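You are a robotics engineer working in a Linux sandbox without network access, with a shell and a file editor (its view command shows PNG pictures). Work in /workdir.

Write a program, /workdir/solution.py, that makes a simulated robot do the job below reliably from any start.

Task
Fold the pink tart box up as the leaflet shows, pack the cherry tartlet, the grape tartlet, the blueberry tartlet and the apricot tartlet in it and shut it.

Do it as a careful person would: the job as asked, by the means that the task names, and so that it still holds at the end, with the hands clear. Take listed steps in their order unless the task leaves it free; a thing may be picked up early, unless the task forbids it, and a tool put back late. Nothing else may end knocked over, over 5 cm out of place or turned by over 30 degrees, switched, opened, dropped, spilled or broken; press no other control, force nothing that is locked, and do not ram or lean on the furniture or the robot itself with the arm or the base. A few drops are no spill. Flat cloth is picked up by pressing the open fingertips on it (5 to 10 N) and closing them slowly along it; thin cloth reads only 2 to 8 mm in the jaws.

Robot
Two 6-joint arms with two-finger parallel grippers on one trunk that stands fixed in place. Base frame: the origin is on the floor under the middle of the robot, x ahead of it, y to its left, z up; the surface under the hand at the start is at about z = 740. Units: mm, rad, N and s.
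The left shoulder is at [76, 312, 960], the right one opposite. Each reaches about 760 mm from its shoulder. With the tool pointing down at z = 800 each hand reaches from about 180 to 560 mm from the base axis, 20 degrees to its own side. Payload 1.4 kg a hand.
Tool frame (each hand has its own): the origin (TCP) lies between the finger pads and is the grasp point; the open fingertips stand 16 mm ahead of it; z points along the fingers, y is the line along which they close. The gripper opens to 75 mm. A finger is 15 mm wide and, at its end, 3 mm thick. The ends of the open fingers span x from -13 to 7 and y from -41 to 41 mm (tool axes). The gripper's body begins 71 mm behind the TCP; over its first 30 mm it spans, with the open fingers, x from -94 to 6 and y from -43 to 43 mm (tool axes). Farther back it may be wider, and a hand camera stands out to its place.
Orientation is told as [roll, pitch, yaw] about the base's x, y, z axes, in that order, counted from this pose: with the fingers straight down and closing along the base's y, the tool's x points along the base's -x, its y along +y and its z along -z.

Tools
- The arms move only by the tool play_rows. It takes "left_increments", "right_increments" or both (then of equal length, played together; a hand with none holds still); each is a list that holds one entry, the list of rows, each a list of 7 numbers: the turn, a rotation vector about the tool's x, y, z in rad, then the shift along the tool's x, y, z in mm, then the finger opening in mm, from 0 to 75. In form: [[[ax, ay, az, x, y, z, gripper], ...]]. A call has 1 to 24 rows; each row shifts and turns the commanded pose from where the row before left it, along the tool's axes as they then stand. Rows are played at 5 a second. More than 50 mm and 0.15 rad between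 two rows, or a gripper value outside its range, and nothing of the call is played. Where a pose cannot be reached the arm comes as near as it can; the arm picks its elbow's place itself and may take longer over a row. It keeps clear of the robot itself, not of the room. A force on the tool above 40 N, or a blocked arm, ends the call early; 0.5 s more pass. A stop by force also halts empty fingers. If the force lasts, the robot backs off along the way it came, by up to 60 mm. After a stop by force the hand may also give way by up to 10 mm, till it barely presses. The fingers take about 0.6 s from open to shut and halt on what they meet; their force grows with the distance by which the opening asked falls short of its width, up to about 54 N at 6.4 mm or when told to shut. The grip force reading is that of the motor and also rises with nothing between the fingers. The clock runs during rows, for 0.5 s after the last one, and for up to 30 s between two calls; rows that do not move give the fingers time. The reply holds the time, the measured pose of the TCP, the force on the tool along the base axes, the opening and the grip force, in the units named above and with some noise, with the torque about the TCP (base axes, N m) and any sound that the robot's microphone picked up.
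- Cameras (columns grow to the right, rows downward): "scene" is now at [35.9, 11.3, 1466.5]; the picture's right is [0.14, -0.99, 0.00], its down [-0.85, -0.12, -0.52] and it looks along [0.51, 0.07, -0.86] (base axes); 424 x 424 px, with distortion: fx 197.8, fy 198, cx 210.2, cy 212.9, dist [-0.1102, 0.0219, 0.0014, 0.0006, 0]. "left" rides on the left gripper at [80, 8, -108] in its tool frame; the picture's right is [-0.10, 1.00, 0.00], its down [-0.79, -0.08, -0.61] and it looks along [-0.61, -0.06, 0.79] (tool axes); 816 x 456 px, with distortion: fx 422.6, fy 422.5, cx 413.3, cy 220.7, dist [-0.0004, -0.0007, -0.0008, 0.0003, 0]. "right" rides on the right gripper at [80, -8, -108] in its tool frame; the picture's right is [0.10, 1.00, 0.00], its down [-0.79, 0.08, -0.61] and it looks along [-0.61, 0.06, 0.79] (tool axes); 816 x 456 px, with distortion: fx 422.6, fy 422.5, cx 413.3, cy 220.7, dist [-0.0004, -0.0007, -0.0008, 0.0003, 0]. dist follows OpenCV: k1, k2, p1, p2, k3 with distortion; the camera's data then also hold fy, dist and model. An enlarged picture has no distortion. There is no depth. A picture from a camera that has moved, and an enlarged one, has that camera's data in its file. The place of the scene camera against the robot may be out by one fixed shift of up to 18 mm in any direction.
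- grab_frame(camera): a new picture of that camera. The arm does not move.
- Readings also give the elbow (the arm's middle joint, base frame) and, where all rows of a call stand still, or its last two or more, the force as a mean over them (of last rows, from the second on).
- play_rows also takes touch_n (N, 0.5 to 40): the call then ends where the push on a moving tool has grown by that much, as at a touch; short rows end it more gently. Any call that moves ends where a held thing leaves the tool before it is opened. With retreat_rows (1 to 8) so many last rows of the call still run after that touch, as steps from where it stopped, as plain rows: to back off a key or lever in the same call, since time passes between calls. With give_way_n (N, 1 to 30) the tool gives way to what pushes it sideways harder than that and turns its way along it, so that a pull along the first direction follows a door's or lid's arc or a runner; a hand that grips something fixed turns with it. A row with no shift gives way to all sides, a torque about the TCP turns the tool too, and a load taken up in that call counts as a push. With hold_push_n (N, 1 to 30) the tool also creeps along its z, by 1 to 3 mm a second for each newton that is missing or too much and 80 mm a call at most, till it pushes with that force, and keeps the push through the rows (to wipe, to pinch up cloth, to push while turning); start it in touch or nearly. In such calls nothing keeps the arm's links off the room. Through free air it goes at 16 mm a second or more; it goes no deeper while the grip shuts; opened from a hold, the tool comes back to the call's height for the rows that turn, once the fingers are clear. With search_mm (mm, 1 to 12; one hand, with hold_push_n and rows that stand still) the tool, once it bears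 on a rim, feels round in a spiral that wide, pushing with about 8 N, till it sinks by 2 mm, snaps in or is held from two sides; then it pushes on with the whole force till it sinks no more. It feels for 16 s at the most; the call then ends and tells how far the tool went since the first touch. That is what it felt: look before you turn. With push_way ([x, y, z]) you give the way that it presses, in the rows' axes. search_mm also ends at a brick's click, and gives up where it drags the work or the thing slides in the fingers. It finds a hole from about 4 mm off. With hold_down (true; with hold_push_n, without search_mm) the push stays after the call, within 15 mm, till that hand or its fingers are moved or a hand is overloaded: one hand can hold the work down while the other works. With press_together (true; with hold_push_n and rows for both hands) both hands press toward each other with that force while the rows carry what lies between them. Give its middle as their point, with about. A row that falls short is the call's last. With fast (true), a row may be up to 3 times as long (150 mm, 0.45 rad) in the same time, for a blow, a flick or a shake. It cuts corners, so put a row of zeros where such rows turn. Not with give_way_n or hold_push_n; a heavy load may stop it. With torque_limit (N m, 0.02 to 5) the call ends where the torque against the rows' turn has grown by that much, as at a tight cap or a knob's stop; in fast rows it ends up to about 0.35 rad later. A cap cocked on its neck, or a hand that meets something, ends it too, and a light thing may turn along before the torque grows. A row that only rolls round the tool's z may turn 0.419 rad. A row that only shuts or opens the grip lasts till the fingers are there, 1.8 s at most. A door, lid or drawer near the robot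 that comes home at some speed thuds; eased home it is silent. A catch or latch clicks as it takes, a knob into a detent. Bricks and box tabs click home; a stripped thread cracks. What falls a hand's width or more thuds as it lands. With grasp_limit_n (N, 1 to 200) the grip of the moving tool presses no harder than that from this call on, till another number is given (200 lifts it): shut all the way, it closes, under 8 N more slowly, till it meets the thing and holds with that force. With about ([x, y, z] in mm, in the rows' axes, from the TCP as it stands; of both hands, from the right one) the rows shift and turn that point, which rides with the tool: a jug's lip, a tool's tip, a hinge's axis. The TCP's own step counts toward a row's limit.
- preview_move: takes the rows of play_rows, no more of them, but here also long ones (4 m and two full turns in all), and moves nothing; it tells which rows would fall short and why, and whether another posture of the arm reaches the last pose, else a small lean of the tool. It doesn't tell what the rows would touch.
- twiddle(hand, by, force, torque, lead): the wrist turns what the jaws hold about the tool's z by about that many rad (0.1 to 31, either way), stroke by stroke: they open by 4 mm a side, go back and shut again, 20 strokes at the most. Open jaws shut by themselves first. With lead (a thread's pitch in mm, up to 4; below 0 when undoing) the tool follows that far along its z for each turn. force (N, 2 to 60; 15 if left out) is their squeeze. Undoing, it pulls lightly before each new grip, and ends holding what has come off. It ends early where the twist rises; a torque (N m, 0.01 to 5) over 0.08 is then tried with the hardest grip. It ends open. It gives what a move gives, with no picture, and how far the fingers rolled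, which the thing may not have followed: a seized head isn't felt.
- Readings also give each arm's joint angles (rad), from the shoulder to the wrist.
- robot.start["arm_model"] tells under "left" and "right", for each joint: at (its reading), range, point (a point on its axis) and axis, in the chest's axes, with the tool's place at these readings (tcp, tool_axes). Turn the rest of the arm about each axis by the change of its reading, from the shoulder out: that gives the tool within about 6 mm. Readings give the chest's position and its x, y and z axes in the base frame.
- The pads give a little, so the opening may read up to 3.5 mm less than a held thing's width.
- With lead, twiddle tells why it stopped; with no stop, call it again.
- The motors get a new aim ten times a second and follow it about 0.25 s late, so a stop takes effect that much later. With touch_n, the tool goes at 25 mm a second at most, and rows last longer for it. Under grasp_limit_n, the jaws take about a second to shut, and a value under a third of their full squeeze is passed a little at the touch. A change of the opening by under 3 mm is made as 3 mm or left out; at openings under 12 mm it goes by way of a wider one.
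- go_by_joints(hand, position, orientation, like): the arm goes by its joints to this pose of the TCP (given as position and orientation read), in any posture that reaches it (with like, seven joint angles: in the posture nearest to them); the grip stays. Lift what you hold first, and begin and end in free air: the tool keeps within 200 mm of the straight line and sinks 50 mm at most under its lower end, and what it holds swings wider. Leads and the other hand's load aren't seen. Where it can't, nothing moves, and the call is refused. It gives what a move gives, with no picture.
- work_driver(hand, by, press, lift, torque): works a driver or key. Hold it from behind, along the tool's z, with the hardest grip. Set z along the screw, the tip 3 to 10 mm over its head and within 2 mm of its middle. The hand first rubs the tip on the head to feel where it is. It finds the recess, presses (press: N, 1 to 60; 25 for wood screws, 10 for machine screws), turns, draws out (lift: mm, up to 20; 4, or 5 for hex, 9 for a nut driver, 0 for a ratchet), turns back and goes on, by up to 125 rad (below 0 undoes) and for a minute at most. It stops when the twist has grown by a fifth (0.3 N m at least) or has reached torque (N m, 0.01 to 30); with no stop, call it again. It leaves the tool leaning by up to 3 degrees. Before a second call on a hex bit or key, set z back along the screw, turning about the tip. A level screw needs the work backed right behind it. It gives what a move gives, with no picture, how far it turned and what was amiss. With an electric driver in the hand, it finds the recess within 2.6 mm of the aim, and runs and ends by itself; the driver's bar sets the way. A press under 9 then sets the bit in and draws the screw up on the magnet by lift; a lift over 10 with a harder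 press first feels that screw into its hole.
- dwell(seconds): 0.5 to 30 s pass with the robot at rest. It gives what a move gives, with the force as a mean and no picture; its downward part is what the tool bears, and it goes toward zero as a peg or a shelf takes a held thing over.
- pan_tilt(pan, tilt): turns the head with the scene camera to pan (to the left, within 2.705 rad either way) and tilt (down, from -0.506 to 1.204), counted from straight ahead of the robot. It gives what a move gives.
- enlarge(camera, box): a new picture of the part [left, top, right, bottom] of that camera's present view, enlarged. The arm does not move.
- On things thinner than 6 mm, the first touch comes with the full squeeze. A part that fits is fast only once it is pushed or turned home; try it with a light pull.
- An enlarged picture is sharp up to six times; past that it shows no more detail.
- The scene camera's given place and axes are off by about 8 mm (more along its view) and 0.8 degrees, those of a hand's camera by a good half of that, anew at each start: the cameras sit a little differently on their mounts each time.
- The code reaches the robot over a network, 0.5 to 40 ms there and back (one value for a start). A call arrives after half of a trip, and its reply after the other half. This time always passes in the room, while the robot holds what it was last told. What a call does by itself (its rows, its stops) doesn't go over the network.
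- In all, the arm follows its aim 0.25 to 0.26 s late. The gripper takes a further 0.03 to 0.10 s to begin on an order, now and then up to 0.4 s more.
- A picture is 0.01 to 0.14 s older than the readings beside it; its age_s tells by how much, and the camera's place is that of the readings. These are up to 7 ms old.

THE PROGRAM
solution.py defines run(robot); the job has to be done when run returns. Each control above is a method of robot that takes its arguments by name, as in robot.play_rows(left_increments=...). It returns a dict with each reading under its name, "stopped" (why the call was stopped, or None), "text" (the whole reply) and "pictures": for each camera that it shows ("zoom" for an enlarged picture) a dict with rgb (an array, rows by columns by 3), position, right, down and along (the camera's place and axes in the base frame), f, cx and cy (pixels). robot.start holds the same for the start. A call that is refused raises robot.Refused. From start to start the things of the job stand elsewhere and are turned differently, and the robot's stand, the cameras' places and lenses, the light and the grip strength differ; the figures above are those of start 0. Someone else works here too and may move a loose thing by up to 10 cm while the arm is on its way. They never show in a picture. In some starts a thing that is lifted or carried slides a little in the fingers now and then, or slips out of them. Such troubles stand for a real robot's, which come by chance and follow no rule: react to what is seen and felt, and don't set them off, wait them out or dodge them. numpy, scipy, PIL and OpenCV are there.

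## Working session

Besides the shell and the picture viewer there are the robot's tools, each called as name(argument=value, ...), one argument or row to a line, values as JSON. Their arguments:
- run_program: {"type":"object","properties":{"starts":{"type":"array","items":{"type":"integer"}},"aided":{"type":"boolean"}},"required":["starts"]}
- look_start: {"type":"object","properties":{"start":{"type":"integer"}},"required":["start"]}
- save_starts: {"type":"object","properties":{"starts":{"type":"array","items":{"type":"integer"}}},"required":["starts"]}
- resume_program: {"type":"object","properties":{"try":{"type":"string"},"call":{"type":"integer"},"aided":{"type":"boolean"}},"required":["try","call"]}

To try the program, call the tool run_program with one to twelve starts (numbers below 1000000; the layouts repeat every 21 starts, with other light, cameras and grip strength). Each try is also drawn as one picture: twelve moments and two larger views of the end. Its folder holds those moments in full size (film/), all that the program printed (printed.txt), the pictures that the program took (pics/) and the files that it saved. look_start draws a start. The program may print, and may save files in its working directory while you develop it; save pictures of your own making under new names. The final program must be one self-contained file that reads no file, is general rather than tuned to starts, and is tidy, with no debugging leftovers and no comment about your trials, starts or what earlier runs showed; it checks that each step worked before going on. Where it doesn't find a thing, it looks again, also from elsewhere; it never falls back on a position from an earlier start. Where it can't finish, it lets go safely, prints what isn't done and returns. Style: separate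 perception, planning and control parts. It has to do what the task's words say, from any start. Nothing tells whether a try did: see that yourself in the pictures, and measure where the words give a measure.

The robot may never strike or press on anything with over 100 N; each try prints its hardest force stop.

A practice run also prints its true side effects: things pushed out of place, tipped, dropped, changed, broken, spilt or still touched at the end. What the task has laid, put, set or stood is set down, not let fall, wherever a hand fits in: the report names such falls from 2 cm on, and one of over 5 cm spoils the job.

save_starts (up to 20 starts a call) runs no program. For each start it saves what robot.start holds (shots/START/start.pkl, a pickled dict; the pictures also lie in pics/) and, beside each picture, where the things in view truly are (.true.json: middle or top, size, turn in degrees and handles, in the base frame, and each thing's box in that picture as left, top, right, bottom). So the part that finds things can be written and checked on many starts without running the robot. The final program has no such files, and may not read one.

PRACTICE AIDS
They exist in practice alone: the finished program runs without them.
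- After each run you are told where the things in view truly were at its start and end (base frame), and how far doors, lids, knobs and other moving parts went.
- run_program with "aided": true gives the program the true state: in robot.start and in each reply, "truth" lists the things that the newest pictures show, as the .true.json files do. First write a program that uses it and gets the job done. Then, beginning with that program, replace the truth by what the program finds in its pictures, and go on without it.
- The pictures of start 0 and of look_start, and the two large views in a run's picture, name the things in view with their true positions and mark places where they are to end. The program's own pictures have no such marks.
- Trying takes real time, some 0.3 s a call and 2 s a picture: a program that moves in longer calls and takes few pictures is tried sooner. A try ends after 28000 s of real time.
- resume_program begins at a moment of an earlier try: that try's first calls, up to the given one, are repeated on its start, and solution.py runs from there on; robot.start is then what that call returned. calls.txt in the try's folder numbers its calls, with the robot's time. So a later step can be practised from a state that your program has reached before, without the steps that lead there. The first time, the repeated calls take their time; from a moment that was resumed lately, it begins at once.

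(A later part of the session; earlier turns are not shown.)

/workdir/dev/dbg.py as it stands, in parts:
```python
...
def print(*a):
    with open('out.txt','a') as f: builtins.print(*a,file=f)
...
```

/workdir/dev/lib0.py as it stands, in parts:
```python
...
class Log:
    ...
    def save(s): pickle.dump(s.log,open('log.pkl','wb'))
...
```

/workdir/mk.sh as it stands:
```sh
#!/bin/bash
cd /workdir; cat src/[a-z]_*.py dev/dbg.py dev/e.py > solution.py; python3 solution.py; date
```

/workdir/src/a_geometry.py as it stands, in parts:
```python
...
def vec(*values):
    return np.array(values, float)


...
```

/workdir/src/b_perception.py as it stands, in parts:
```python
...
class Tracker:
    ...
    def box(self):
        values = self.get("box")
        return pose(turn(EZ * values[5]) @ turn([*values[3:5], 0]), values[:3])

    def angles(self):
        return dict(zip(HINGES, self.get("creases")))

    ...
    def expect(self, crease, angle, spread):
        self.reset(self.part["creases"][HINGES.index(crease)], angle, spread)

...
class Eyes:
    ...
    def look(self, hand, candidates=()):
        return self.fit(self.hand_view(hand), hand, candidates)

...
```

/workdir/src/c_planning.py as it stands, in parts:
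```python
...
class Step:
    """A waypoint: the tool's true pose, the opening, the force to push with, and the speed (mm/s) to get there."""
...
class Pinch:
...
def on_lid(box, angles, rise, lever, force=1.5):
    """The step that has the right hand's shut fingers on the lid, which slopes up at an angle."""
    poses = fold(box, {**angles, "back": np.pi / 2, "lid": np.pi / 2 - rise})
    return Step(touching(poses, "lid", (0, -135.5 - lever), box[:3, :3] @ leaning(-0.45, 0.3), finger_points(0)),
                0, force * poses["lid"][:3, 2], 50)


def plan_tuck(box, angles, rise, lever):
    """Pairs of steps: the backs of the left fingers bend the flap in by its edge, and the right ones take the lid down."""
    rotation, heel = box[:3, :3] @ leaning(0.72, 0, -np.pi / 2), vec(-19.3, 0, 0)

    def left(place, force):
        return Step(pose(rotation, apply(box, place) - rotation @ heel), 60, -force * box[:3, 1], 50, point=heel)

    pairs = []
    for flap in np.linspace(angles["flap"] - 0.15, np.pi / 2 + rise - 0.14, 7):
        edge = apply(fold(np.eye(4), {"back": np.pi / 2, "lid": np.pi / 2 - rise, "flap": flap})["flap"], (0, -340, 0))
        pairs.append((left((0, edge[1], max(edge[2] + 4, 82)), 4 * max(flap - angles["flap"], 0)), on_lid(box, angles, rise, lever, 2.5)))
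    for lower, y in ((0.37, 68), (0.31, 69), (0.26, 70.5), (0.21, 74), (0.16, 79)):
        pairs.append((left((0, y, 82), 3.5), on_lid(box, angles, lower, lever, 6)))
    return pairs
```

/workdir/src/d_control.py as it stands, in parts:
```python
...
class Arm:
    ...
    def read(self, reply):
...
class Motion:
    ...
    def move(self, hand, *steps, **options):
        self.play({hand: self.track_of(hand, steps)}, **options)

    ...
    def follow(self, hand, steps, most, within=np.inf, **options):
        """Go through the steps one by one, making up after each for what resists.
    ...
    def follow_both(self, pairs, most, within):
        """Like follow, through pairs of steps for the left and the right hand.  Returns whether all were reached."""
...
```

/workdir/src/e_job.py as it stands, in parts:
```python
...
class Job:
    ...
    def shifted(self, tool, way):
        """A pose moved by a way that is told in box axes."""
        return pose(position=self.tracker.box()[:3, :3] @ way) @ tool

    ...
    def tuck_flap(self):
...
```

```bash
cd /workdir; cat src/e_job.py
```

```text
# ======================================================================================
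# The job
# ======================================================================================

PARKED = {hand: pose(turn([0, -0.1, 0]) @ POINTING_DOWN, (230, s * 430, 950)) for hand, s in (("left", 1), ("right", -1))}
VIEWS = {"right": [((-90, -60, 190), (0.2, 0.05, -1), (-1, 0, 0)), ((-60, -60, 100), (0.1, 0.1, -1), (-1, 0, 0)),
                   ((-40, 0, 70), (0.3, 0.2, -1), (-0.3, -1, 0)), ((-60, -20, 70), (0.1, 0.3, -1), (-0.5, 1, 0))],
         "left": [((-70, 120, 190), (0.3, -0.4, -1), (-1, 0.3, 0)), ((-40, 100, 100), (0.3, -0.3, -1), (-1, 0.3, 0)),
                  ((-40, 70, 70), (0.3, -0.5, -1), (0, 1, 0)), ((-60, 80, 70), (0.4, -0.3, -1), (-1, -0.4, 0))]}


def settings(creases, low, high):
    """Candidate angles of creases that bend alike."""
    return [dict.fromkeys(creases, angle) for angle in np.arange(low, high, 0.035 / len(creases))]


class Job:
    def __init__(self, robot):
        self.motion = Motion(robot)
        self.arms, self.tracker = self.motion.arms, self.motion.tracker
        self.eyes = Eyes(robot, self.arms, self.tracker)

    def at(self, place, z, x, point=TIP):
        return pointing(self.tracker.box(), place, z, x, point)

    def angle(self, *creases):
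        return sum(self.tracker.angles()[crease] for crease in creases)

    def park(self, hand):
        self.motion.travel(hand, PARKED[hand])

    def recover(self, hand):
        """After a move that was cut short: let go, rise, and make the commanded pose known again."""
        self.motion.get_clear(hand, min(WIDEST, self.arms[hand].opening + 20))

    # ---- getting ready ----

    def find_box(self):
        for hand in HANDS:
            self.motion.jump(hand, self.motion.posture(hand, PARKED[hand]))
        for point in ((400, -40), (400, -300), (400, 300)):
            self.eyes.turn_head(point)
            if self.eyes.see_blank():
                return
        raise Failed("the flat box was not found")

    def calibrate(self, hand):
        """Learn an arm's errors from several views of the box."""
        for k, view in enumerate(VIEWS[hand]):
            self.motion.travel(hand, self.at(*view), WIDEST)
            self.eyes.look(hand) if k else self.eyes.check_mount(hand)

    def slide_box(self, goal, within=10):
        """Draw the box over the table by two fingertips pressed on its base."""
        motion = self.motion
        for attempt in range(6):
            way = vec(*goal, TABLE) - self.tracker.box()[:3, 3]
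            if np.linalg.norm(way) < within * (1 if attempt < 3 else 2):
                return
            flat = max(self.tracker.get("creases")) < 0.05
            first, above = (self.at((0, -62 if flat else -25, z), -EZ, -EX) for z in (3, 14))
            last = pose(position=1.25 * way + 4 * unit(way)) @ first
            motion.travel("right", above, WIDEST)
            motion.move("right", Step(first, speed=30), Step(first, push=-8 * EZ, rows=3),
                        Step(first, push=4 * unit(way) - 9 * EZ), Step(last, push=5 * unit(way) - 9 * EZ, speed=70, rows=2))
            after = motion.tool("right")
            motion.move("right", Step(pose(position=EZ * 3) @ after, rows=2), Step(pose(position=EZ * 90) @ after))
            if flat:
                self.park("right")
                if not self.eyes.see_blank():
                    break
            else:
                self.tracker.box_may_move(3 + 0.15 * np.linalg.norm(way), 0.04, (*way[:2], 0))
                motion.travel("right", self.at(*VIEWS["right"][0]))
                self.eyes.look("right")
        raise Failed("the box could not be drawn into reach")

    # ---- folding with one hand ----

    def pinch_side(self, crease, along):
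        """Which way round the right hand stands at a crease, and how far it can tilt there."""
        def room(tool):
            q = self.motion.posture("right", tool)
            return -1 if q is None else self.arms["right"].chain.margin(q)

        pinches = [Pinch(self.tracker.panels(), crease, along, side) for side in (1, -1)]
        pinch = max(pinches, key=lambda pinch: min(room(pinch.tool(0, WIDEST, -22, 78)), room(pinch.tool(0.45, 55, -32, 3))))
        tilts = [tilt for tilt in np.arange(0.4, 0.85, 0.02) if room(pinch.tool(tilt, 45, -32, 3)) > 0.13]
        if not tilts:
            raise Failed(f"the {crease} is out of reach")
        return pinch.side, tilts[-1]

    def prise(self, pinch, width, steepest):
        """Pinch a flat panel between its edge and a fingertip at its crease, and tilt it up."""
        motion, arm, press, top = self.motion, self.arms["right"], 19, min(steepest, 0.7)
        opening = min(WIDEST, width + 21)
        motion.move("right", pinch.step(-0.05, opening, -13, 14, speed=60), pinch.step(-0.06, opening, -13, 2, speed=20),
                    pinch.step(-0.06, opening, -13, press=press, moment=-0.15, rows=3))
        motion.move("right", pinch.step(-0.06, opening - 8, -9, press=press, moment=-0.15, grip=0, rows=7), grasp_limit_n=20)
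        opening = arm.opening
        x = apply(np.linalg.inv(pinch.frame) @ motion.tool("right"), pinch.foot(opening))[0]
        motion.move("right", pinch.step(top, opening, x, 5, press, grip=opening - 12, rows=6))
        self.leave(pinch, top, x, press)

    def fold_over(self, pinch, crease, width, rest, bend, steepest):
        """Take a panel that stands off the table by its edge, and fold it as far towards a bend as the hand can."""
        motion, arm, press = self.motion, self.arms["right"], 18
        foot = widest_foot(width, rest)
        x, opening = -foot, WIDEST
        motion.move("right", *self.descent(pinch, LEVEL, foot), pinch.step(LEVEL, WIDEST, x, press=press, rows=3))
        if rest < 0.6:
            motion.move("right", pinch.step(LEVEL, WIDEST - 5, x, press=press, grip=WIDEST - 12, rows=5), grasp_limit_n=12)
            opening = arm.opening
            x = apply(np.linalg.inv(pinch.frame) @ motion.tool("right"), pinch.foot(opening))[0]
            print('   touch', round(opening, 1), round(foot, 1), round(x, 1), round(opening - width * np.cos(rest), 1), self.R.tr())
            foot = opening - width * np.cos(rest) - 0.5
        rows = plan_fold(width, rest, foot, bend, steepest)
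        motion.move("right", *(pinch.step(tilt, gap, x, press=press, grip=grip,
                                          moment=crease_moment(crease, angle, rest) * (1 + foot * np.cos(angle) / lever))
                               for (tilt, gap, angle, lever), grip in zip(rows[1:], in_steps([row[1] for row in rows[1:]], opening))),
                    grasp_limit_n=200)
        print('   plan', round(np.degrees(rows[-1][2])), round(rows[-1][1]), round(rows[-1][0], 2), 'got', round(arm.opening))
        motion.call("dwell", seconds=4)
        back = [pinch.step(tilt, gap + 6, x, press=press) for tilt, gap, angle, _ in rows[-2::-2] if angle > 1.9]
        if back:
            motion.move("right", *back)
        self.leave(pinch, rows[-1][0] if not back else 0.5, x, press)

    def descent(self, pinch, tilt, foot):
        return [pinch.step(tilt, WIDEST, 5 - foot, 18, speed=70), pinch.step(tilt, WIDEST, 3 - foot, 9, speed=30),
                pinch.step(tilt, WIDEST, -foot, 3, speed=20)]

    def ascent(self, pinch, tilt, x):
        return [pinch.step(tilt, WIDEST, x, 6, rows=2), pinch.step(tilt, WIDEST, x + 3, 16), pinch.step(0, WIDEST, x + 3, 70, speed=120)]

    def leave(self, pinch, tilt, x, press):
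        """Let a panel spring back while the foot still holds the card down, then rise."""
        opening = self.arms["right"].opening
        self.motion.move("right", pinch.step(tilt, opening + 6, x, press=press, grip=min(WIDEST, opening + 16), rows=2),
                         pinch.step(tilt / 2, WIDEST, x, press=press, rows=3), *self.ascent(pinch, tilt / 2, x), grasp_limit_n=200)

    def crease(self, creases, along, width, wanted, enough):
        """Bend a panel in stages until it rests at about the wanted angle."""
        candidates, crease = (), creases[0]
        for _ in range(12):
            side, steepest = self.pinch_side(crease, along)
            self.motion.travel("right", Pinch(self.tracker.panels(), crease, along, side).tool(0, WIDEST, -22, 78), WIDEST)
            self.eyes.look("right", candidates)
            rest, pinch = self.angle(*creases), Pinch(self.tracker.panels(), crease, along, side)
            if rest > enough:
                return
            try:
                if rest < 0.1:
                    self.prise(pinch, width, steepest)
                else:
                    self.fold_over(pinch, crease, width, rest, bend_for(wanted - 0.12), steepest)
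            except Failed as trouble:
                print(f"{crease}: {trouble}")
                self.recover("right")
            self.tracker.box_may_move(6, 0.04)
            candidates = settings(creases, rest / len(creases) - 0.2, 2.1 / len(creases))
        raise Failed(f"the {crease} does not stay up")

    # ---- folding with both hands ----

    def placed(self, place, rotation, point=TIP):
        return self.tracker.box() @ pose(rotation, np.asarray(place, float) - rotation @ point)

    def hold(self, hand, place, rotation):
        """Press the card onto the table with shut fingers."""
        above, down = (self.placed((*place, z), rotation) for z in (16, 3))
        self.motion.travel(hand, above, 0)
        self.motion.move(hand, Step(down, speed=30), Step(down, push=-20 * EZ, rows=4))

    def let_go(self, hand):
        tool = self.motion.tool(hand)
        self.motion.move(hand, Step(pose(position=EZ * 3) @ tool, rows=3), Step(pose(position=EZ * 75) @ tool))

    def press_side(self, side, rotation):
        """Sweep a raised side wall over with the right hand's shut fingers and press its crease."""
        motion, outward = self.motion, np.sign(PANELS[side].middle[0]) * EX
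        motion.travel("right", self.placed((HALF_WIDTH + 50) * outward + (0, -20, 75), rotation), 0)
        self.eyes.look("right")
        steps = plan_sweep(self.tracker.box(), self.tracker.angles(), [side], ((HALF_WIDTH + 37) * outward[0], -20), lambda _: rotation, 2.85)
        first = self.shifted(steps[0].tool, 10 * outward)
        motion.move("right", Step(self.shifted(first, 40 * EZ)), Step(first, speed=70))
        reached = motion.follow("right", steps, 24, 4)
        motion.call("dwell", seconds=4)
        motion.retrace("right", steps[-9:len(reached)])
        tool = motion.aim("right")
        motion.move("right", Step(self.shifted(tool, 14 * outward)), Step(self.shifted(tool, 20 * outward + 50 * EZ)))
        self.eyes.look("right", settings([side], 1.0, 1.9))

    def side_pose(self, side, angle, height=14):
        return astride(self.tracker.box(), side, angle, -45, height, -0.3, 1)

    def grip_side(self, side, angle):
        """Take a side wall between the right hand's jaws and hold it at an angle."""
        self.motion.travel("right", self.side_pose(side, angle, 75), 50)
        self.motion.move("right", Step(self.side_pose(side, angle), speed=70))
        self.motion.settle("right", self.side_pose(side, angle))
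        self.motion.move("right", Step(self.side_pose(side, angle), 0, rows=7), grasp_limit_n=30)

    def leave_side(self, side):
        """Set the gripped side wall upright and let go."""
        self.motion.move("right", Step(self.side_pose(side, 1.62), rows=3), Step(self.side_pose(side, 1.62), 14, rows=2),
                         Step(self.side_pose(side, 1.62), 45, rows=2), Step(self.side_pose(side, 1.57, 80)), grasp_limit_n=200)

    def turn_ear(self, hand, ear, rotation):
        motion, candidates = self.motion, ()
        for _ in range(4):
            motion.travel(hand, plan_ear(self.tracker.box(), self.tracker.angles(), ear, rotation, 2.65)[0][0].tool, 0)
            self.eyes.look(hand, candidates)
            if self.angle(ear) > 1.2:
                return
            approach, push, leave = plan_ear(self.tracker.box(), self.tracker.angles(), ear, rotation, 2.65)
            motion.move(hand, *approach)
            motion.follow(hand, push, 10)
            motion.call("dwell", seconds=3)
            motion.move(hand, *leave)
            self.tracker.box_may_move(2, 0.02)
            candidates = settings([ear], self.angle(ear) - 0.2, 1.9)
        raise Failed(f"the {ear} does not stay in")

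    def shifted(self, tool, way):
        """A pose moved by a way that is told in box axes."""
        return pose(position=self.tracker.box()[:3, :3] @ way) @ tool

    def look_at_start(self, hand, plan, above=70):
        """Look from above the start of a plan, and plan anew."""
        self.motion.travel(hand, self.shifted(plan()[0].tool, EZ * above), plan()[0].opening)
        self.eyes.look(hand)
        return plan()

    def back_out(self, steps):
        """Take the left hand back through steps and away from the front wall."""
        self.motion.retrace("left", steps)
        tool = self.motion.aim("left")
        self.motion.move("left", Step(self.shifted(tool, vec(0, 50, 3))), Step(self.shifted(tool, vec(0, 50, 80))))

    def crease_front(self):
        motion = self.motion
        self.hold("right", (0, -35), leaning(-0.35))
        steps = self.look_at_start("left", lambda: plan_raise(self.tracker.box(), self.tracker.angles(), 1.5))
        motion.move("left", Step(steps[0].tool, speed=60))
        motion.follow("left", steps[:-1], 10)
        motion.follow("left", steps[-1:], 10, 3)
        motion.call("dwell", seconds=3)
        motion.move("left", Step(self.placed((0, 150, 36), leaning(0.9))), Step(self.placed((0, 180, 90), leaning(0.7))))
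        self.let_go("right")
        self.eyes.look("left", settings(["front"], 0, 1.2))

    def roll_front(self):
        motion = self.motion
        self.hold("right", (0, -35), leaning(-0.35))
        steps = self.look_at_start("left", lambda: plan_roll(self.tracker.box(), self.tracker.angles()))
        motion.move("left", Step(steps[0].tool, speed=60))
        reached = motion.follow("left", steps, 12, 7)
        if len(reached) == len(steps):
            for force in (15, 30, 45):
                motion.squeeze("left", 0, force, 6)
                print('squeeze', force, self.arms['left'].opening, self.R.last['left_grip_force'], self.R.tr(True), self.R.last['stopped'])
                if self.arms["left"].opening < 11:
                    break
            motion.squeeze("left", 0, 5, 6)
            print('squeeze', 5, self.arms['left'].opening, self.R.last['left_grip_force'], self.R.tr(True))
            motion.squeeze("left", 30)
            print('open', self.R.tr(True))
            motion.move("left", Step(self.placed((0, 83, 12), leaning(0, 0.4)), rows=2), Step(self.placed((0, 83, 80), leaning(0, 0.4))))
            self.let_go("right")
        else:
            self.back_out(steps[len(reached) // 2:len(reached) + 1])
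        self.eyes.look("left")

    def press_rim(self):
        """Press the rim down with both fingertips, so that the tabs go home."""
        above, down = (self.at((0, 82, z), -EZ, -EY, TIP * EZ) for z in (66, 53))
        self.motion.travel("right", self.shifted(above, 40 * EZ), WIDEST)
        self.eyes.look("right")
        above, down = (self.at((0, 82, z), -EZ, -EY, TIP * EZ) for z in (62, 52))
        self.motion.move("right", Step(above, speed=70))
        self.motion.settle("right", above)
        for force in (8, 16, 24, 30):
            self.motion.move("right", Step(down, push=-force * EZ, rows=4))
            print(self.R.last['text'][:60].replace('\n', ' '), [w for w in self.R.last['text'].split('\n') if 'click' in w or 'sound' in w])
        self.let_go("right")

    def carry_lid(self):
        """Swing the lid and the back wall up by the far wing."""
        motion = self.motion
        steps = self.look_at_start("right", lambda: plan_carry(self.tracker.box(), self.tracker.angles(), 1.35, 0.2), 60)
        motion.move("right", Step(steps[0].tool, 30, speed=60))
        motion.settle("right", steps[0].tool)
        motion.squeeze("right", 0, 14, 6)
        for step in steps[1:]:
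            try:
                motion.follow("right", [step], 12)
            except Failed as trouble:
                print(trouble)
        motion.call("dwell", seconds=3)
        motion.retrace("right", steps[8:])
        motion.squeeze("right", 16)
        tool = motion.aim("right")
        motion.move("right", Step(tool @ pose(position=-60 * EZ)))
        self.eyes.look("right", settings(["back"], 0.2, 1.2))

    def lower_lid(self):
        motion = self.motion
        self.hold("left", (0, 97), leaning(0.7))
        steps = plan_lower(self.shifted(self.tracker.box(), 3 * EY), self.tracker.angles())
        motion.travel("right", self.shifted(steps[0].tool, vec(0, -35, 0)), 0, 190)
        if len(motion.follow("right", steps, 10)) < len(steps):
            raise Failed("the lid does not come down")
        self.tracker.expect("back", 1.53, 0.04)
        self.tracker.expect("lid", 1.22, 0.04)
        self.tracker.box_may_move(4, 0.04, (0, 3, 0))
        tool = motion.tool("left")
        motion.move("left", Step(self.shifted(tool, 3 * EZ), rows=3), Step(self.shifted(tool, vec(0, 40, 25))),
                    Step(self.placed((0, 150, 130), leaning(0.95))))
        self.eyes.look("left")

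    def tuck_flap(self):
        motion, rise, lever = self.motion, 0.43, 75
        motion.follow("right", [on_lid(self.tracker.box(), self.tracker.angles(), rise, at) for at in (95, 85, lever)], 10, 1.5)
        self.tracker.expect("lid", np.pi / 2 - rise, 0.05)
        first = plan_tuck(self.tracker.box(), self.tracker.angles(), rise, lever)[0][0]
        motion.move("left", Step(self.shifted(first.tool, vec(0, 30, 0)), 60))
        self.eyes.look("left")
        pairs = plan_tuck(self.tracker.box(), self.tracker.angles(), rise, lever)
        motion.follow_both(pairs, 10, 2.5)
        motion.move("left", Step(self.shifted(pairs[-1][0].tool, vec(0, 50, 10)), rows=4))
        self.eyes.look("left")

    def press_lid(self):
        motion = self.motion
        steps = [on_lid(self.tracker.box(), self.tracker.angles(), rise, 75, 5) for rise in (0.1, 0.05, 0)]
        motion.follow("right", steps, 10, 1.5)
        motion.move("right", Step(steps[-1].tool, push=-10 * EZ, rows=3))
        motion.call("dwell", seconds=5)
        motion.move("right", Step(self.shifted(steps[-1].tool, 3 * EZ), rows=3), Step(self.shifted(steps[-1].tool, vec(0, -90, 110))))
        for _ in range(3):
            motion.call("dwell", seconds=15)
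            self.eyes.look("left")
            print(self.R.tr(True))
```

```bash
cd /workdir; ls runs/059_start12/pics | head -30; python3 - <<'E'
from PIL import Image
import glob
fs=sorted(glob.glob('runs/059_start12/pics/*left.png'))
print(fs)
ims=[Image.open(f).convert('RGB') for f in fs[-5:-1]]
W=Image.new('RGB',(816*2,456*2))
for i,im in enumerate(ims): W.paste(im,((i%2)*816,(i//2)*456))
W.save('tmp/m.png')
E
```

```text
553_left.json
553_left.png
568_left.json
568_left.png
591_left.json
591_left.png
597_left.json
597_left.png
600_left.json
600_left.png
602_left.json
602_left.png
['runs/059_start12/pics/553_left.png', 'runs/059_start12/pics/568_left.png', 'runs/059_start12/pics/591_left.png', 'runs/059_start12/pics/597_left.png', 'runs/059_start12/pics/600_left.png', 'runs/059_start12/pics/602_left.png']
```

View /workdir/tmp/m.png

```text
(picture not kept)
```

```bash
cd /workdir; cat src/a_geometry.py src/d_control.py
```

```text
"""Fold the pink tart box, pack the four tartlets in it and shut it.

Units are mm, rad, N and s.  Box axes: x across the box (away from the robot), y towards its
front wall, z up from the table.  Panels are described as they lie in the flat blank.
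"""
import contextlib
import re

import cv2
import numpy as np
from scipy.ndimage import map_coordinates
from scipy.spatial.transform import Rotation

# ======================================================================================
# Geometry
# ======================================================================================

TABLE = 740.0
EX, EY, EZ = np.eye(3)
HANDS = ("left", "right")
POINTING_DOWN = np.diag([-1.0, 1.0, -1.0])


class Failed(Exception):
    """A step could not be done."""


def vec(*values):
    return np.array(values, float)


def unit(v):
    v = np.asarray(v, float)
    return v / np.maximum(np.linalg.norm(v, axis=-1, keepdims=True), 1e-12)


def cross(a, b):
    return a[..., [1, 2, 0]] * b[..., [2, 0, 1]] - a[..., [2, 0, 1]] * b[..., [1, 2, 0]]


def turn(v):
    """Rotation matrix of a rotation vector."""
    return cv2.Rodrigues(np.asarray(v, float))[0]


def turn_of(matrix):
    """Rotation vector of a rotation matrix."""
    return Rotation.from_matrix(matrix).as_rotvec()


def pose(rotation=np.eye(3), position=(0, 0, 0)):
    matrix = np.eye(4)
    matrix[:3, :3], matrix[:3, 3] = rotation, position
    return matrix


def turn_about(point, v):
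    rotation = turn(v)
    return pose(rotation, point - rotation @ point)


def apply(matrix, points):
    return np.asarray(points, float) @ matrix[:3, :3].T + matrix[:3, 3]


def axes(z, x):
    """Rotation with the given z axis and its x axis as near to x as can be."""
    z = unit(z)
    x = unit(np.asarray(x, float) - z * np.dot(x, z))
    return np.stack([x, cross(z, x), z], 1)


def blend(a, b, share):
    """The pose that lies that share of the way from a to b."""
    rotation = a[:3, :3] @ turn(share * turn_of(a[:3, :3].T @ b[:3, :3]))
    return pose(rotation, a[:3, 3] + share * (b[:3, 3] - a[:3, 3]))


def hinge_twist(point, axis):
    """Motion (shift of the origin, turn) made by a unit turn about an axis through a point."""
    return np.concatenate([cross(point, axis), axis], -1)


def rigid_twists(point, frame=np.eye(3)):
    """Six twists: shifts along the frame's axes, then turns about them through the point."""
    return np.vstack([np.hstack([frame.T, np.zeros((3, 3))]), hinge_twist(point[None], frame.T)])


# ======================================================================================
# The box
# ======================================================================================

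CARD = 3.0
HALF_WIDTH, HALF_LENGTH, HEIGHT = 81.5, 86.5, 49.0


class Panel:
    """One stiff piece of the blank.  Its outline starts and ends on the crease it hangs from."""

    def __init__(self, name, parent, pivot, axis, outline, creases=()):
        self.name, self.parent = name, parent
        self.pivot, self.axis = vec(*pivot, CARD / 2), vec(*axis, 0)
        self.outline = np.array(outline, float)
        self.cuts = [(a, b) for i, (a, b) in enumerate(zip(self.outline, self.outline[1:])) if i not in creases]
        hull = cv2.convexHull(self.outline.astype(np.float32))[:, 0].astype(float)
        self.middle = hull.mean(0)
        normals = unit(np.roll(hull, -1, 0) - hull)[:, ::-1] * [1, -1]
        self.normals = normals * np.sign(((hull - self.middle) * normals).sum(1))[:, None]
        self.limits = (hull * self.normals).sum(1)

    def outside(self, points):
        """How far points of the blank's plane lie outside the panel (below 0 within it)."""
        return (points[..., :2] @ self.normals.T - self.limits).max(-1)


def make_panels():
    def mirrored(half):
        return half + [(-x, y) for x, y in half[::-1]]

    panels = [
        Panel("base", None, (0, 0), (0, 0), mirrored([(81.5, -86.5), (81.5, 86.5)]), range(3)),
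        Panel("front", "base", (0, 86.5), (1, 0), mirrored([(81.5, 86.5), (82.9, 92), (82.9, 136.8)]), [0, 2, 4]),
        Panel("rim", "front", (0, 135.5), (1, 0), mirrored([(78.3, 135.5), (78.3, 142.5)]), range(3)),
        Panel("inner", "rim", (0, 142.5), (1, 0),
              mirrored([(78.3, 142.5), (75.8, 189.8), (62, 189.8), (60.5, 192.7), (29, 192.7), (27.5, 189.8)])),
        Panel("back", "base", (0, -86.5), (-1, 0), mirrored([(81.7, -86.5), (81.7, -135.5)]), [1]),
        Panel("lid", "back", (0, -135.5), (-1, 0), mirrored([(77.7, -135.5), (77.7, -298.5)]), range(3)),
        Panel("flap", "lid", (0, -298.5), (-1, 0), mirrored([(72, -298.5), (61, -340)]))]
    for side, s in (("far", 1), ("near", -1)):
        def placed(points):
            return [(s * x, y) for x, y in points]

        panels += [
            Panel(f"{side} side", "base", (s * 81.5, 0), (0, -s),
                  placed([(81.5, 84), (130.3, 84), (130.3, -84), (81.5, -84)]), [0, 2]),
            Panel(f"{side} front ear", f"{side} side", (0, 83.5), (1, 0),
                  placed([(84.6, 83.5), (84.6, 143.6), (118, 143.6), (128.4, 123.6), (128.4, 83.5)])),
            Panel(f"{side} back ear", f"{side} side", (0, -83.5), (-1, 0),
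                  placed([(85, -83.5), (85, -139.4), (119, -139.4), (128.7, -119.5), (128.7, -83.5)])),
            Panel(f"{side} wing", "lid", (s * 77, 0), (0, -s),
                  placed([(77.7, -142), (85, -144), (93, -150.5), (101, -159), (109, -171), (118.3, -186.5),
                          (118.3, -276.3), (77.7, -291.5)]))]
    return {panel.name: panel for panel in panels}


PANELS = make_panels()
HINGES = [name for name in PANELS if name != "base"]
SLOTS = [np.array([(s * 26.3, 78), (s * 63.2, 78), (s * 63.2, 82.7), (s * 26.3, 82.7), (s * 26.3, 78)]) for s in (1, -1)]


def lineage(name):
    """The hinges that move a panel."""
    return [] if name == "base" else lineage(PANELS[name].parent) + [name]


def fold(base, angles):
    """For each panel the pose that takes it from the flat blank to where it is."""
    poses = {"base": base}
    for name in HINGES:
        panel = PANELS[name]
        poses[name] = poses[panel.parent] @ turn_about(panel.pivot, panel.axis * angles.get(name, 0.0))
    return poses


# ======================================================================================
# The arms
# ======================================================================================

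TIP = vec(3, 0, 15)


class Chain:
    """Kinematics of one arm.  Poses are those of the TCP."""

    USED = [0, 1, 3, 4, 5, 6]

    def __init__(self, start, hand):
        model = start["arm_model"][hand]
        chest = vec(*start["chest position"])
        self.zero = vec(*model["at"])[self.USED]
        self.low, self.high = np.array(model["range"])[self.USED].T
        self.points = np.array(model["point"])[self.USED] + chest
        self.axes = unit(np.array(model["axis"])[self.USED])
        self.tool = pose(axes(model["tool_axes"][2], model["tool_axes"][0]), model["tcp"] + chest)

    def links(self, q):
        """The tool's pose, and a point and the direction of each joint's axis."""
        moved, points, directions = np.eye(4), np.empty((6, 3)), np.empty((6, 3))
        for j in range(6):
            points[j], directions[j] = apply(moved, self.points[j]), moved[:3, :3] @ self.axes[j]
            moved = moved @ turn_about(self.points[j], self.axes[j] * (q[j] - self.zero[j]))
        return moved @ self.tool, points, directions

    def forward(self, q):
        return self.links(q)[0]

    def solve(self, goal, q):
        """Joint angles near q for a pose, and what is left of the miss (about mm)."""
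        q = np.array(q, float)
        for _ in range(40):
            tool, points, directions = self.links(q)
            miss = np.r_[(goal[:3, 3] - tool[:3, 3]) / 200, turn_of(goal[:3, :3] @ tool[:3, :3].T)]
            if np.abs(miss).max() < 5e-5:
                break
            jacobian = np.vstack([cross(directions, tool[:3, 3] - points).T / 200, directions.T])
            step = np.linalg.solve(jacobian.T @ jacobian + 1e-4 * np.eye(6), jacobian.T @ miss)
            q = q + step * min(1.0, 0.4 / np.abs(step).max())
        return q, 200 * np.linalg.norm(miss)

    def guess(self, goal):
        """A posture from which solve finds the usual, elbow-up solution."""
        dx, dy = goal[:2, 3] - self.points[0, :2]
        return vec(np.arctan2(dy, dx) * self.axes[0, 2], 0.8, 1.3, 0.6, 1.57, 0.0)

    def margin(self, q):
        """How far the nearest joint is from its end."""
        return min((q - self.low).min(), (self.high - q).min())

    def torques(self, q, force, point=TIP, moment=(0, 0, 0)):
        """Joint torques (N m) that make a point of the tool push with a force, and twist with a moment."""
        tool, points, directions = self.links(q)
        return cross(directions, apply(tool, point) - points) @ force / 1000 + directions @ moment


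# ======================================================================================
# Control
# ======================================================================================

STIFFNESS = vec(80, 80, 80, 10, 10, 10)
BACKLASH = vec(0.0033, 0.0012, 0.0005, 0.0015, 0.0024, 0.0022)
SLUGGISH = vec(0, 0, 0, 0.5, 0.5, 0.5)
MOST_LAG, MOST_LAG_TURN = 88.0, 0.28
ROW_TIME = 0.2


class Arm:
    """What is known of one arm: its readings, its commanded posture and its joints' friction."""

    def __init__(self, start, hand):
        self.hand, self.chain = hand, Chain(start, hand)
        self.ahead = vec(0.005, 0.019, 0.008, 0.012, 0.0145, 0.012)
        self.astern = -vec(0.005, 0.025, 0.018, 0.014, 0.0145, 0.012)
        self.command = self.chain.zero.copy()
        self.lead, self.push, self.trim = np.zeros((3, 6))
        self.read(start)
        self.goal, self.grip = self.q.copy(), min(75.0, self.opening)

    def read(self, reply):
        rotation = Rotation.from_euler("xyz", reply[f"{self.hand}_orientation"]).as_matrix() @ POINTING_DOWN
        rough = vec(*reply[f"{self.hand}_joint angles"])[Chain.USED]
        self.motors = self.chain.solve(pose(rotation, reply[f"{self.hand}_position"]), rough)[0]
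        self.strain = self.command - self.motors
        self.q = self.motors - BACKLASH * self.leaning(self.strain)
        self.opening = reply[f"{self.hand}_opening"]
        self.force = vec(*reply[f"{self.hand}_contact_force"])

    def leaning(self, strain):
        return np.clip((2 * strain - self.ahead - self.astern) / (0.7 * (self.ahead - self.astern)), -1, 1)

    def strain_for(self, q, push, trim=0.0):
        """By how much the joints must be strained to push, kept below what the robot takes for a blocked arm."""
        strain = self.chain.torques(q, push[:3], TIP, push[3:]) / STIFFNESS + trim
        lag = np.linalg.inv(self.chain.forward(q)) @ self.chain.forward(q + strain)
        return strain / max(np.linalg.norm(lag[:3, 3]) / MOST_LAG, np.linalg.norm(turn_of(lag[:3, :3])) / MOST_LAG_TURN, 1)

    def command_for(self, goal, push, following):
        """The posture to command so that the arm, trailing by its friction, comes to the goal and pushes."""
        self.lead = np.clip(self.lead + 6 * (goal - self.goal), self.astern, self.ahead)
        self.goal, self.push = goal, push
        goal = goal + SLUGGISH * (following - goal)
        return goal + self.lead + BACKLASH * self.leaning(self.lead) + self.strain_for(goal, push, self.trim)

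    def halt(self, command):
        """Take note that a call was cut short at this commanded posture."""
        self.command, self.goal = command.copy(), self.q.copy()
        self.lead, self.push, self.trim = np.zeros((3, 6))

    def correct(self, before):
        """After a short move from a posture: take as load what the joints' strain has beyond friction and the push.

        Returns the force of that load.
        """
        spare = self.strain - self.strain_for(self.goal, self.push)
        moved = self.q - before
        lead = np.clip(spare - self.trim, self.astern, self.ahead)
        lead += 0.7 * (np.where(moved > 0, self.ahead, self.astern) - lead) * (np.abs(moved) > 0.002)
        self.trim = spare - lead
        self.lead, self.goal = np.clip(lead + 4 * (self.goal - self.q), self.astern, self.ahead), self.q.copy()
        levers = np.array([self.chain.torques(self.q, axis) for axis in np.eye(3)]).T
        return np.linalg.lstsq(levers / np.sqrt(STIFFNESS)[:, None], self.trim * np.sqrt(STIFFNESS), rcond=None)[0]

    def learn_friction(self, moved):
        """After a move in free air, in which each joint last went by moved."""
        for bound, going in ((self.ahead, moved > 0.008), (self.astern, moved < -0.008)):
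            going &= np.abs(self.strain - bound) < 0.015
            bound[going] += 0.2 * (self.strain - bound)[going]
        self.ahead, self.astern = np.maximum(self.ahead, 0.002), np.minimum(self.astern, -0.002)

    def rows_to(self, command, opening, pieces):
        """Rows for play_rows that take the commanded pose to that of the given posture."""
        before, after, rows = self.chain.forward(self.command), self.chain.forward(command), []
        rotation = turn_of(before[:3, :3].T @ after[:3, :3]) / pieces
        shift = (after[:3, 3] - before[:3, 3]) / pieces
        for k in range(pieces):
            rows.append([*rotation.tolist(), *(shift @ before[:3, :3] @ turn(k * rotation)).tolist(), float(np.clip(opening, 0, WIDEST))])
        self.command, self.grip = command, opening
        return rows

    def pieces_to(self, command):
        step = np.linalg.inv(self.chain.forward(self.command)) @ self.chain.forward(command)
        return int(max(np.linalg.norm(step[:3, 3]) / 48, np.linalg.norm(turn_of(step[:3, :3])) / 0.145)) + 1


class Motion:
    """Moves both arms through true poses."""

    def __init__(self, robot):
        self.robot = robot
        self.arms = {hand: Arm(robot.start, hand) for hand in HANDS}
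        self.tracker = Tracker({hand: arm.chain for hand, arm in self.arms.items()})

    def call(self, control, **arguments):
        reply = getattr(self.robot, control)(**arguments)
        for arm in self.arms.values():
            arm.read(reply)
        return reply

    def tool(self, hand):
        """Where the tool truly is."""
        return self.tracker.links(hand, self.arms[hand].q)[0]

    def aim(self, hand):
        """Where the tool was last sent."""
        return self.tracker.links(hand, self.arms[hand].goal)[0]

    def posture(self, hand, tool, near=None):
        """Joint angles for a true pose, or None where the arm cannot get there."""
        chain = self.arms[hand].chain
        q, miss = self.tracker.solve(hand, tool, chain.guess(tool) if near is None else near)
        if near is None:
            q, miss = self.tracker.solve(hand, tool, (q + np.pi) % (2 * np.pi) - np.pi)
        return q if miss < 1 and chain.margin(q) > 0.04 else None

    def jump(self, hand, q):
        """Go to a posture by the robot's own planner, which also makes the commanded pose known."""
        arm = self.arms[hand]
        goal = arm.chain.forward(q)
        arm.command = q.copy()
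        self.call("go_by_joints", hand=hand, position=goal[:3, 3].tolist(), like=np.insert(q, 2, 0).tolist(),
                  orientation=Rotation.from_matrix(goal[:3, :3] @ POINTING_DOWN).as_euler("xyz").tolist())
        arm.goal, arm.lead, arm.push, arm.trim = arm.q.copy(), arm.strain.copy(), np.zeros(6), np.zeros(6)

    def end_of(self, hand, track):
        arm = self.arms[hand]
        return track[-1] if track else (arm.goal, arm.push, arm.grip)

    def track_of(self, hand, steps, after=()):
        """Posture, push and opening for each row of straight moves through the steps."""
        track = list(after)
        q, push, opening = self.end_of(hand, track)
        tool = self.tracker.links(hand, q)[0]
        for step in steps:
            lead = pose(position=step.point)
            way = max(np.linalg.norm(apply(step.tool, step.point) - apply(tool, step.point)),
                      180 * np.linalg.norm(turn_of(tool[:3, :3].T @ step.tool[:3, :3])))
            count = max(step.rows, int(np.ceil(way / (step.speed * ROW_TIME) - 0.2)))
            opening = opening if step.opening is None else step.opening
            for share in np.arange(1, count + 1) / count:
                q = self.posture(hand, blend(tool @ lead, step.tool @ lead, share) @ np.linalg.inv(lead), q)
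                if q is None:
                    raise Failed(f"the {hand} arm cannot reach {np.round(step.tool[:3, 3])}")
                track.append((q, push + share * (step.push - push), opening))
            tool, push = step.tool, step.push
        return track

    def swing_of(self, hand, q, opening=None, after=()):
        """The track of a move by the joints, easing off at its end."""
        chain, (first, _, grip) = self.arms[hand].chain, self.end_of(hand, after)
        way = np.linalg.norm(chain.forward(q)[:3, 3] - chain.forward(first)[:3, 3])
        count = int(max(way / 32, np.abs(q - first).max() / 0.11)) + 2
        shares = 1 - (1 - np.arange(1, count + 1) / count) ** 1.3
        return [*after, *((first + share * (q - first), np.zeros(6), grip if opening is None else opening) for share in shares)]

    def get_clear(self, hand, opening):
        """From wherever a move has ended: ease off, open, and rise as nearly straight as the joints allow."""
        arm, tool, track = self.arms[hand], self.tool(hand), []
        q = arm.q
        for height in (2, 4, 6, 12, 25, 40, 60, 80):
            q = self.tracker.solve(hand, pose(position=EZ * height) @ tool, q)[0]
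            q = np.clip(q, arm.chain.low + 0.1, arm.chain.high - 0.1)
            track.append((q, arm.push * max(0.0, 1 - height / 6), opening))
        with contextlib.suppress(Failed):
            self.play({hand: track}, grasp_limit_n=200)
        self.jump(hand, q)

    def travel(self, hand, tool, opening=None, clear=75.0):
        """Go to a pose through free air, crossing with the fingertips at least that high over the table."""
        def over(place):
            lowest = min(apply(place, TIP + s * EY * WIDEST / 2)[2] for s in (1, -1))
            return pose(position=EZ * max(TABLE + clear - lowest, 0)) @ place

        q = self.posture(hand, over(tool))
        if q is None:
            raise Failed(f"the {hand} arm cannot reach {np.round(tool[:3, 3])}")
        now = self.aim(hand)
        track = self.track_of(hand, [] if np.allclose(over(now), now, atol=5) else [Step(over(now))])
        track = self.swing_of(hand, q, opening, track)
        self.play({hand: self.track_of(hand, [] if np.allclose(over(tool), tool) else [Step(tool, speed=80)], track)}, free=True)

    def play(self, tracks, free=False, trimmed=False, **options):
        """Play the hands' tracks together.  free tells that they touch nothing."""
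        length = max(len(track) for track in tracks.values())
        rows = {hand: [] for hand in tracks}
        moved = {hand: np.zeros(6) for hand in tracks}
        commands = []
        for k in range(length):
            due = {}
            for hand, track in tracks.items():
                arm = self.arms[hand]
                q, push, opening = track[min(k, len(track) - 1)]
                if k < len(track):
                    moved[hand] = q - arm.goal
                if not trimmed:
                    arm.trim = arm.trim * (1 - 1 / max(min(length, 3) - k, 1))
                due[hand] = np.clip(arm.command_for(q, push, track[min(k + 1, len(track) - 1)][0]), arm.chain.low + 0.02, arm.chain.high - 0.02), opening
            pieces = max(self.arms[hand].pieces_to(due[hand][0]) for hand in due)
            for hand in due:
                rows[hand] += self.arms[hand].rows_to(*due[hand], pieces)
            commands += [{hand: due[hand][0] for hand in due}] * pieces
        for first in range(0, len(commands), 24):
            reply = self.call("play_rows", **{f"{hand}_increments": [rows[hand][first:first + 24]] for hand in rows}, **options)
            short = [reply[key] for key in reply if "as far as the arm can" in key]
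            if reply["stopped"] or short:
                for hand in rows:
                    row = first + int(re.search(r"\d+", short[0]).group()) - 1 if short else None
                    self.arms[hand].halt(self.arms[hand].motors if reply["stopped"] else commands[row][hand])
                for hand in set(HANDS) - set(rows) if reply["stopped"] else ():
                    self.press_again(hand)
                raise Failed(f"a move was cut short ({reply['stopped'] or short[0]})")
        if free:
            for hand in tracks:
                self.arms[hand].learn_friction(moved[hand])

    def press_again(self, hand):
        """A stop takes the push from an idle arm too: give it back."""
        arm = self.arms[hand]
        track = [(arm.goal, share * arm.push, arm.grip) for share in (0.5, 1, 1)]
        arm.halt(arm.motors)
        if track[-1][1].any():
            self.play({hand: track})

    def move(self, hand, *steps, **options):
        self.play({hand: self.track_of(hand, steps)}, **options)

    def squeeze(self, hand, opening, force=200, rows=3):
        """Work the jaws alone."""
        self.arms[hand].grip = opening
        return self.call("play_rows", **{f"{hand}_increments": [[[0.0] * 6 + [opening]] * rows]}, grasp_limit_n=force)

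    def follow(self, hand, steps, most, within=np.inf, **options):
        """Go through the steps one by one, making up after each for what resists.

        Returns the steps that were reached, to within that distance, with no more than that much extra force.
        """
        arm = self.arms[hand]
        for count, step in enumerate(steps):
            for _ in range(5):
                before = arm.q
                self.move(hand, step, trimmed=True, **options)
                if np.linalg.norm(arm.correct(before)) > most:
                    return steps[:count]
                if np.linalg.norm(apply(self.tool(hand), step.point) - apply(step.tool, step.point)) < within:
                    break
        return steps

    def follow_both(self, pairs, most, within):
        """Like follow, through pairs of steps for the left and the right hand.  Returns whether all were reached."""
        for pair in pairs:
            for _ in range(4):
                before = {hand: self.arms[hand].q for hand in HANDS}
                self.play({hand: self.track_of(hand, [step]) for hand, step in zip(HANDS, pair)}, trimmed=True)
                if max(np.linalg.norm(self.arms[hand].correct(before[hand])) for hand in HANDS) > most:
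                    return False
                if all(np.linalg.norm(apply(self.tool(hand), TIP) - apply(step.tool, TIP)) < within for hand, step in zip(HANDS, pair)):
                    break
        return True

    def retrace(self, hand, steps, **options):
        """Go back through steps, pushing no more."""
        self.move(hand, *(Step(step.tool, step.opening, speed=120) for step in steps[::-1]), **options)

    def settle(self, hand, tool, within=1.2, tries=4):
        """In free air: bring the fingertips to within that distance of where the pose has them."""
        arm = self.arms[hand]
        for attempt in range(tries + 1):
            miss = np.linalg.norm(apply(tool, TIP) - apply(self.tool(hand), TIP))
            goal = self.posture(hand, tool, arm.q)
            if miss < within or attempt == tries or goal is None:
                return miss
            error = goal - arm.q
            lever = np.abs(arm.chain.torques(arm.q, unit(apply(tool, TIP) - apply(self.tool(hand), TIP)))) * 1000
            going = np.abs(error) * np.maximum(lever, 100) > 0.4
            slack = np.where(error > 0, np.maximum(arm.ahead, arm.strain), np.minimum(arm.astern, arm.strain))
            arm.lead = np.where(going, slack, arm.strain)
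            command = np.where(going, goal + slack + BACKLASH * np.sign(error), arm.command)
            arm.goal = goal
            self.call("play_rows", **{f"{hand}_increments": [arm.rows_to(command, arm.grip, arm.pieces_to(command))]})
```

```bash
cd /workdir; python3 - <<'E'
import re
p='src/c_planning.py'; s=open(p).read()
s=s.replace('''    for lower, y in ((0.37, 68), (0.31, 69), (0.26, 70.5), (0.21, 74), (0.16, 79)):
        pairs.append((left((0, y, 82), 3.5), on_lid(box, angles, lower, lever, 6)))
    return pairs''','''    return pairs''')
open(p,'w').write(s)
p='src/e_job.py'; s=open(p).read()
a=s.index('    def tuck_flap'); b=s.index('    def press_lid')
s=s[:a]+'''    def tuck_flap(self):
        motion, rise, lever = self.motion, 0.43, 100
        motion.follow("right", [on_lid(self.tracker.box(), self.tracker.angles(), rise, lever)], 10, 1.5)
        self.tracker.expect("lid", np.pi / 2 - rise, 0.05)
        first = plan_tuck(self.tracker.box(), self.tracker.angles(), rise, lever)[0][0]
        motion.move("left", Step(self.shifted(first.tool, vec(0, 30, 0)), 60))
        self.eyes.look("left")
        pairs = plan_tuck(self.tracker.box(), self.tracker.angles(), rise, lever)
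        motion.follow_both(pairs, 10, 2.5)
        steps = [on_lid(self.tracker.box(), self.tracker.angles(), lower, lever, 8) for lower in (0.36, 0.3, 0.24, 0.18)]
        print('reached', len(motion.follow("right", steps, 22, 2.5)))
        motion.move("left", Step(self.shifted(pairs[-1][0].tool, vec(0, 60, 10)), rows=4))
        self.eyes.look("left")

'''+s[b:].replace("rise, 75, 5)","rise, 100, 5)")
open(p,'w').write(s)
E
./mk.sh; cat dev/dbg.py
```

```text
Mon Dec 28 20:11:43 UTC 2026


# ---- development only ----
import pickle, time, os, builtins, sys, traceback
def print(*a):
    with open('out.txt','a') as f: builtins.print(*a,file=f)
TN={'near side':'right side','far side':'left side','near front ear':'right front ear','far front ear':'left front ear','near back ear':'right back ear','far back ear':'left back ear','front':'front wall','rim':'wall top','inner':'inner wall','back':'back wall','lid':'lid','flap':'lid flap','near wing':'right lid wing','far wing':'left lid wing'}
AID=True
def ab(n): return ''.join(w[0] for w in n.split()).upper() if ' ' in n else n
class Log:
    def __init__(s,robot):
        s.r=robot; s.log=[]; s.start=robot.start; s.Refused=robot.Refused; s.truth={}; s.clock=0; s.n=0; s.take(robot.start); s.said={}; s.verbose=False; s.last={}
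    def take(s,r):
        s.now={t['name']:t for t in r.get('truth') or []}; s.truth.update(s.now); s.clock=r.get('clock',s.clock); s.last=r
    def __getattr__(s,n):
        f=getattr(s.r,n)
        def g(**k):
            r=f(**k); s.take(r); s.n+=1
            s.log.append((n,k,{a:b for a,b in r.items() if a not in('pictures','text')}))
            for w in r.get('text','').split('\n'):
                if len(w)<300 and re.search('sound|heard|click|thud|microphone',w): print('   SOUND',s.n,w,[a for a in r if re.search('sound|hear|click|micro',a)])
            return r
        return g
    def ang(s,k):
        t=s.truth.get('pink tart box '+TN[k]); return t['now'] if t else np.nan
    def tr(s,full=False):
        """what changed in the truth"""
        b=s.now.get('pink tart box'); o=''
        if b:
            t=f"({b['centre'][0]:.0f},{b['centre'][1]:.0f},{b['centre'][2]-740:.0f})y{(b['yaw']%360)-180:.0f}"+(f"t{b['tilt']}" if b['tilt'] else '')
            if full or t!=s.said.get('box'): o=t+' '
            s.said['box']=t
        for k,v in TN.items():
            t=s.now.get('pink tart box '+v)
            if t and (abs(t['now']-s.said.get(k,0))>0.9 or full and abs(t['now'])>1): o+=f"{ab(k)}={t['now']:.0f} "; s.said[k]=t['now']
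        return o
def overlay(T,cam,name):
    im=np.ascontiguousarray(cam.rgb.copy()); f=T.last_fit
    for p,ok in zip(f['pixels'],f['fits']): cv2.circle(im,tuple(np.round(p).astype(int)),1,(0,255,0) if ok else (0,0,255),-1)
    cv2.imwrite(name+'.jpg',im[...,::-1],[cv2.IMWRITE_JPEG_QUALITY,88])
def caller():
    for f in traceback.extract_stack()[::-1]:
        if f.name not in ('caller','play','move','follow','fit','look','look_from_head','check_mount','dplay','dfit'): return f.name
def state_of(J):
    return dict(T={k:v for k,v in J.tracker.__dict__.items() if k not in('chains','see_fingers')},arms={h:{k:v for k,v in a.__dict__.items() if k!='chain'} for h,a in J.arms.items()},wide=J.eyes.wide and J.eyes.wide.__dict__,
                chains={h:a.chain.__dict__ for h,a in J.arms.items()},job={k:v for k,v in J.__dict__.items() if k not in('motion','arms','tracker','eyes','R')})
def restore(J,s):
    J.tracker.__dict__.update(s['T']); J.__dict__.update(s['job'])
    for h,a in J.arms.items(): a.__dict__.update(s['arms'][h]); a.chain.__dict__.update(s['chains'][h])
    J.eyes.wide=Camera.__new__(Camera); J.eyes.wide.__dict__.update(s['wide'])
def mark(J,tag=''):
    R=J.R; pickle.dump(dict(state_of(J),n=R.n,truth=R.truth,clock=R.clock),open(f'cp{R.n}.pkl','wb')); print(f'== CP {R.n} t={R.clock:.0f} {tag} | {R.tr(True)}')
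def resumed(J):
    """load the checkpoint that belongs to this moment"""
    import glob
    R=J.R
    if R.clock<1: return None
    for f in sorted(glob.glob('/workdir/runs/*/cp*.pkl'),reverse=True):
        s=pickle.load(open(f,'rb'))
        if abs(s['clock']-R.clock)<0.35 and abs(s['arms']['right']['opening']-R.start['right_opening'])<2 and np.abs(np.array(R.start['right_joint angles'])[Chain.USED]-s['arms']['right']['motors']).max()<0.012:
            restore(J,s); R.n=s['n']; R.truth={**s['truth'],**R.truth}; print('resumed',f); return s['n']
    raise SystemExit('no checkpoint '+str((R.clock,R.start['right_opening'],R.start['right_joint angles'])))
def instrument(J,R):
    J.R=R; M,E,T=J.motion,J.eyes,J.tracker; play,fit=M.play,E.fit; dry=type(R.r).__name__=='Fake'
    def dplay(tracks,free=False,**k):
        try: play(tracks,free,**k)
        finally:
            t=R.tr()
            if (not free and R.verbose) or ('=' in t):
                o=f'#{R.n} {caller()}'
                for h in tracks:
                    a=M.arms[h]; Bi=np.linalg.inv(T.box()); to=Bi@M.tool(h); w=a.opening
                    tips=sorted((apply(to,TIP+s*EY*w/2) for s in (1,-1)),key=lambda p:np.linalg.norm(p[:2]-[0,-100]))
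                    f=lambda v:'['+' '.join(f'{x:.0f}' for x in v)+']'
                    o+=f" {h[0]}"+(f(tips[0])+f(tips[1]) if w>8 else f(apply(to,TIP)))+f" e{f(apply(to,TIP)-apply(Bi@M.aim(h),TIP))} F{f(a.force)} g{w:.0f}/{R.last.get(h+'_grip_force',0):.0f}"
                print(o,'|',t)
    def dfit(cam,source,candidates=()):
        if dry:
            for k in (candidates[0] if candidates else ()): T.expect(k,DRY(k,T.angles()[k]),0.01)
            return 1,100
        pickle.dump(dict(state_of(J),cam=dict(cam.__dict__,rgb=cv2.imencode('.png',cam.rgb)[1]),source=source,candidates=candidates,truth={k:R.ang(k) for k in TN},box=R.truth.get('pink tart box')),open(f'look{R.n:04d}.pkl','wb'))
        if AID and R.truth:
            for k in TN:
                if np.isfinite(R.ang(k)) and abs(np.degrees(T.angles()[k])-R.ang(k))>1.5: T.expect(k,np.radians(R.ang(k)),0.015)
            tb=R.truth['pink tart box']; now=vec(*tb['centre'][:2],np.radians(tb['yaw']%360-180)); off=getattr(J,'gauge',None); idx=T.part['box'][[0,1,5]]
            if off is not None and np.abs(now+off-T.x[idx]).dot([1,1,100])>6: T.x[idx]=now+off
            r=fit(cam,source,()); J.gauge=T.x[idx]-now
        else: r=fit(cam,source,candidates)
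        if 1:
            overlay(T,cam,f'o{R.n:04d}_{source}'); b=T.get('box')
        bad=' '.join(f'{ab(k)}={np.degrees(v):.0f}/{R.ang(k):.0f}' for k,v in T.angles().items() if (candidates and k in candidates[0]) or abs(np.degrees(v)-R.ang(k))>3)
        tb=R.truth.get('pink tart box'); e=f"err({b[0]-tb['centre'][0]:.0f},{b[1]-tb['centre'][1]:.0f},{np.degrees(b[5])-(tb['yaw']%360-180):.0f})" if tb else f'est({b[0]:.0f},{b[1]:.0f},{np.degrees(b[5]):.0f})'
        print(f'  look#{R.n} {source[0]} {r[0]:.2f} {r[1]} {e} {bad}'+(' score' if candidates else ''))
        return r
    M.play,E.fit=dplay,dfit
    if dry: T.see_fingers=lambda *a: 1
def DRY(k,a): return min(1.62,a*2+0.25)
def run(robot):
    np.set_printoptions(precision=2,suppress=True,linewidth=200)
    R=Log(robot); J=Job(R); instrument(J,R)
    try: exp(J,resumed(J))
    except Failed as e:
        print('FAILED',e,[f.name+':'+str(f.lineno) for f in traceback.extract_tb(e.__traceback__)][1:]); 
        if type(robot).__name__=='Fake': raise
    finally: pickle.dump(R.log,open('log.pkl','wb')); print('END',R.n,R.clock,R.tr(True))
```

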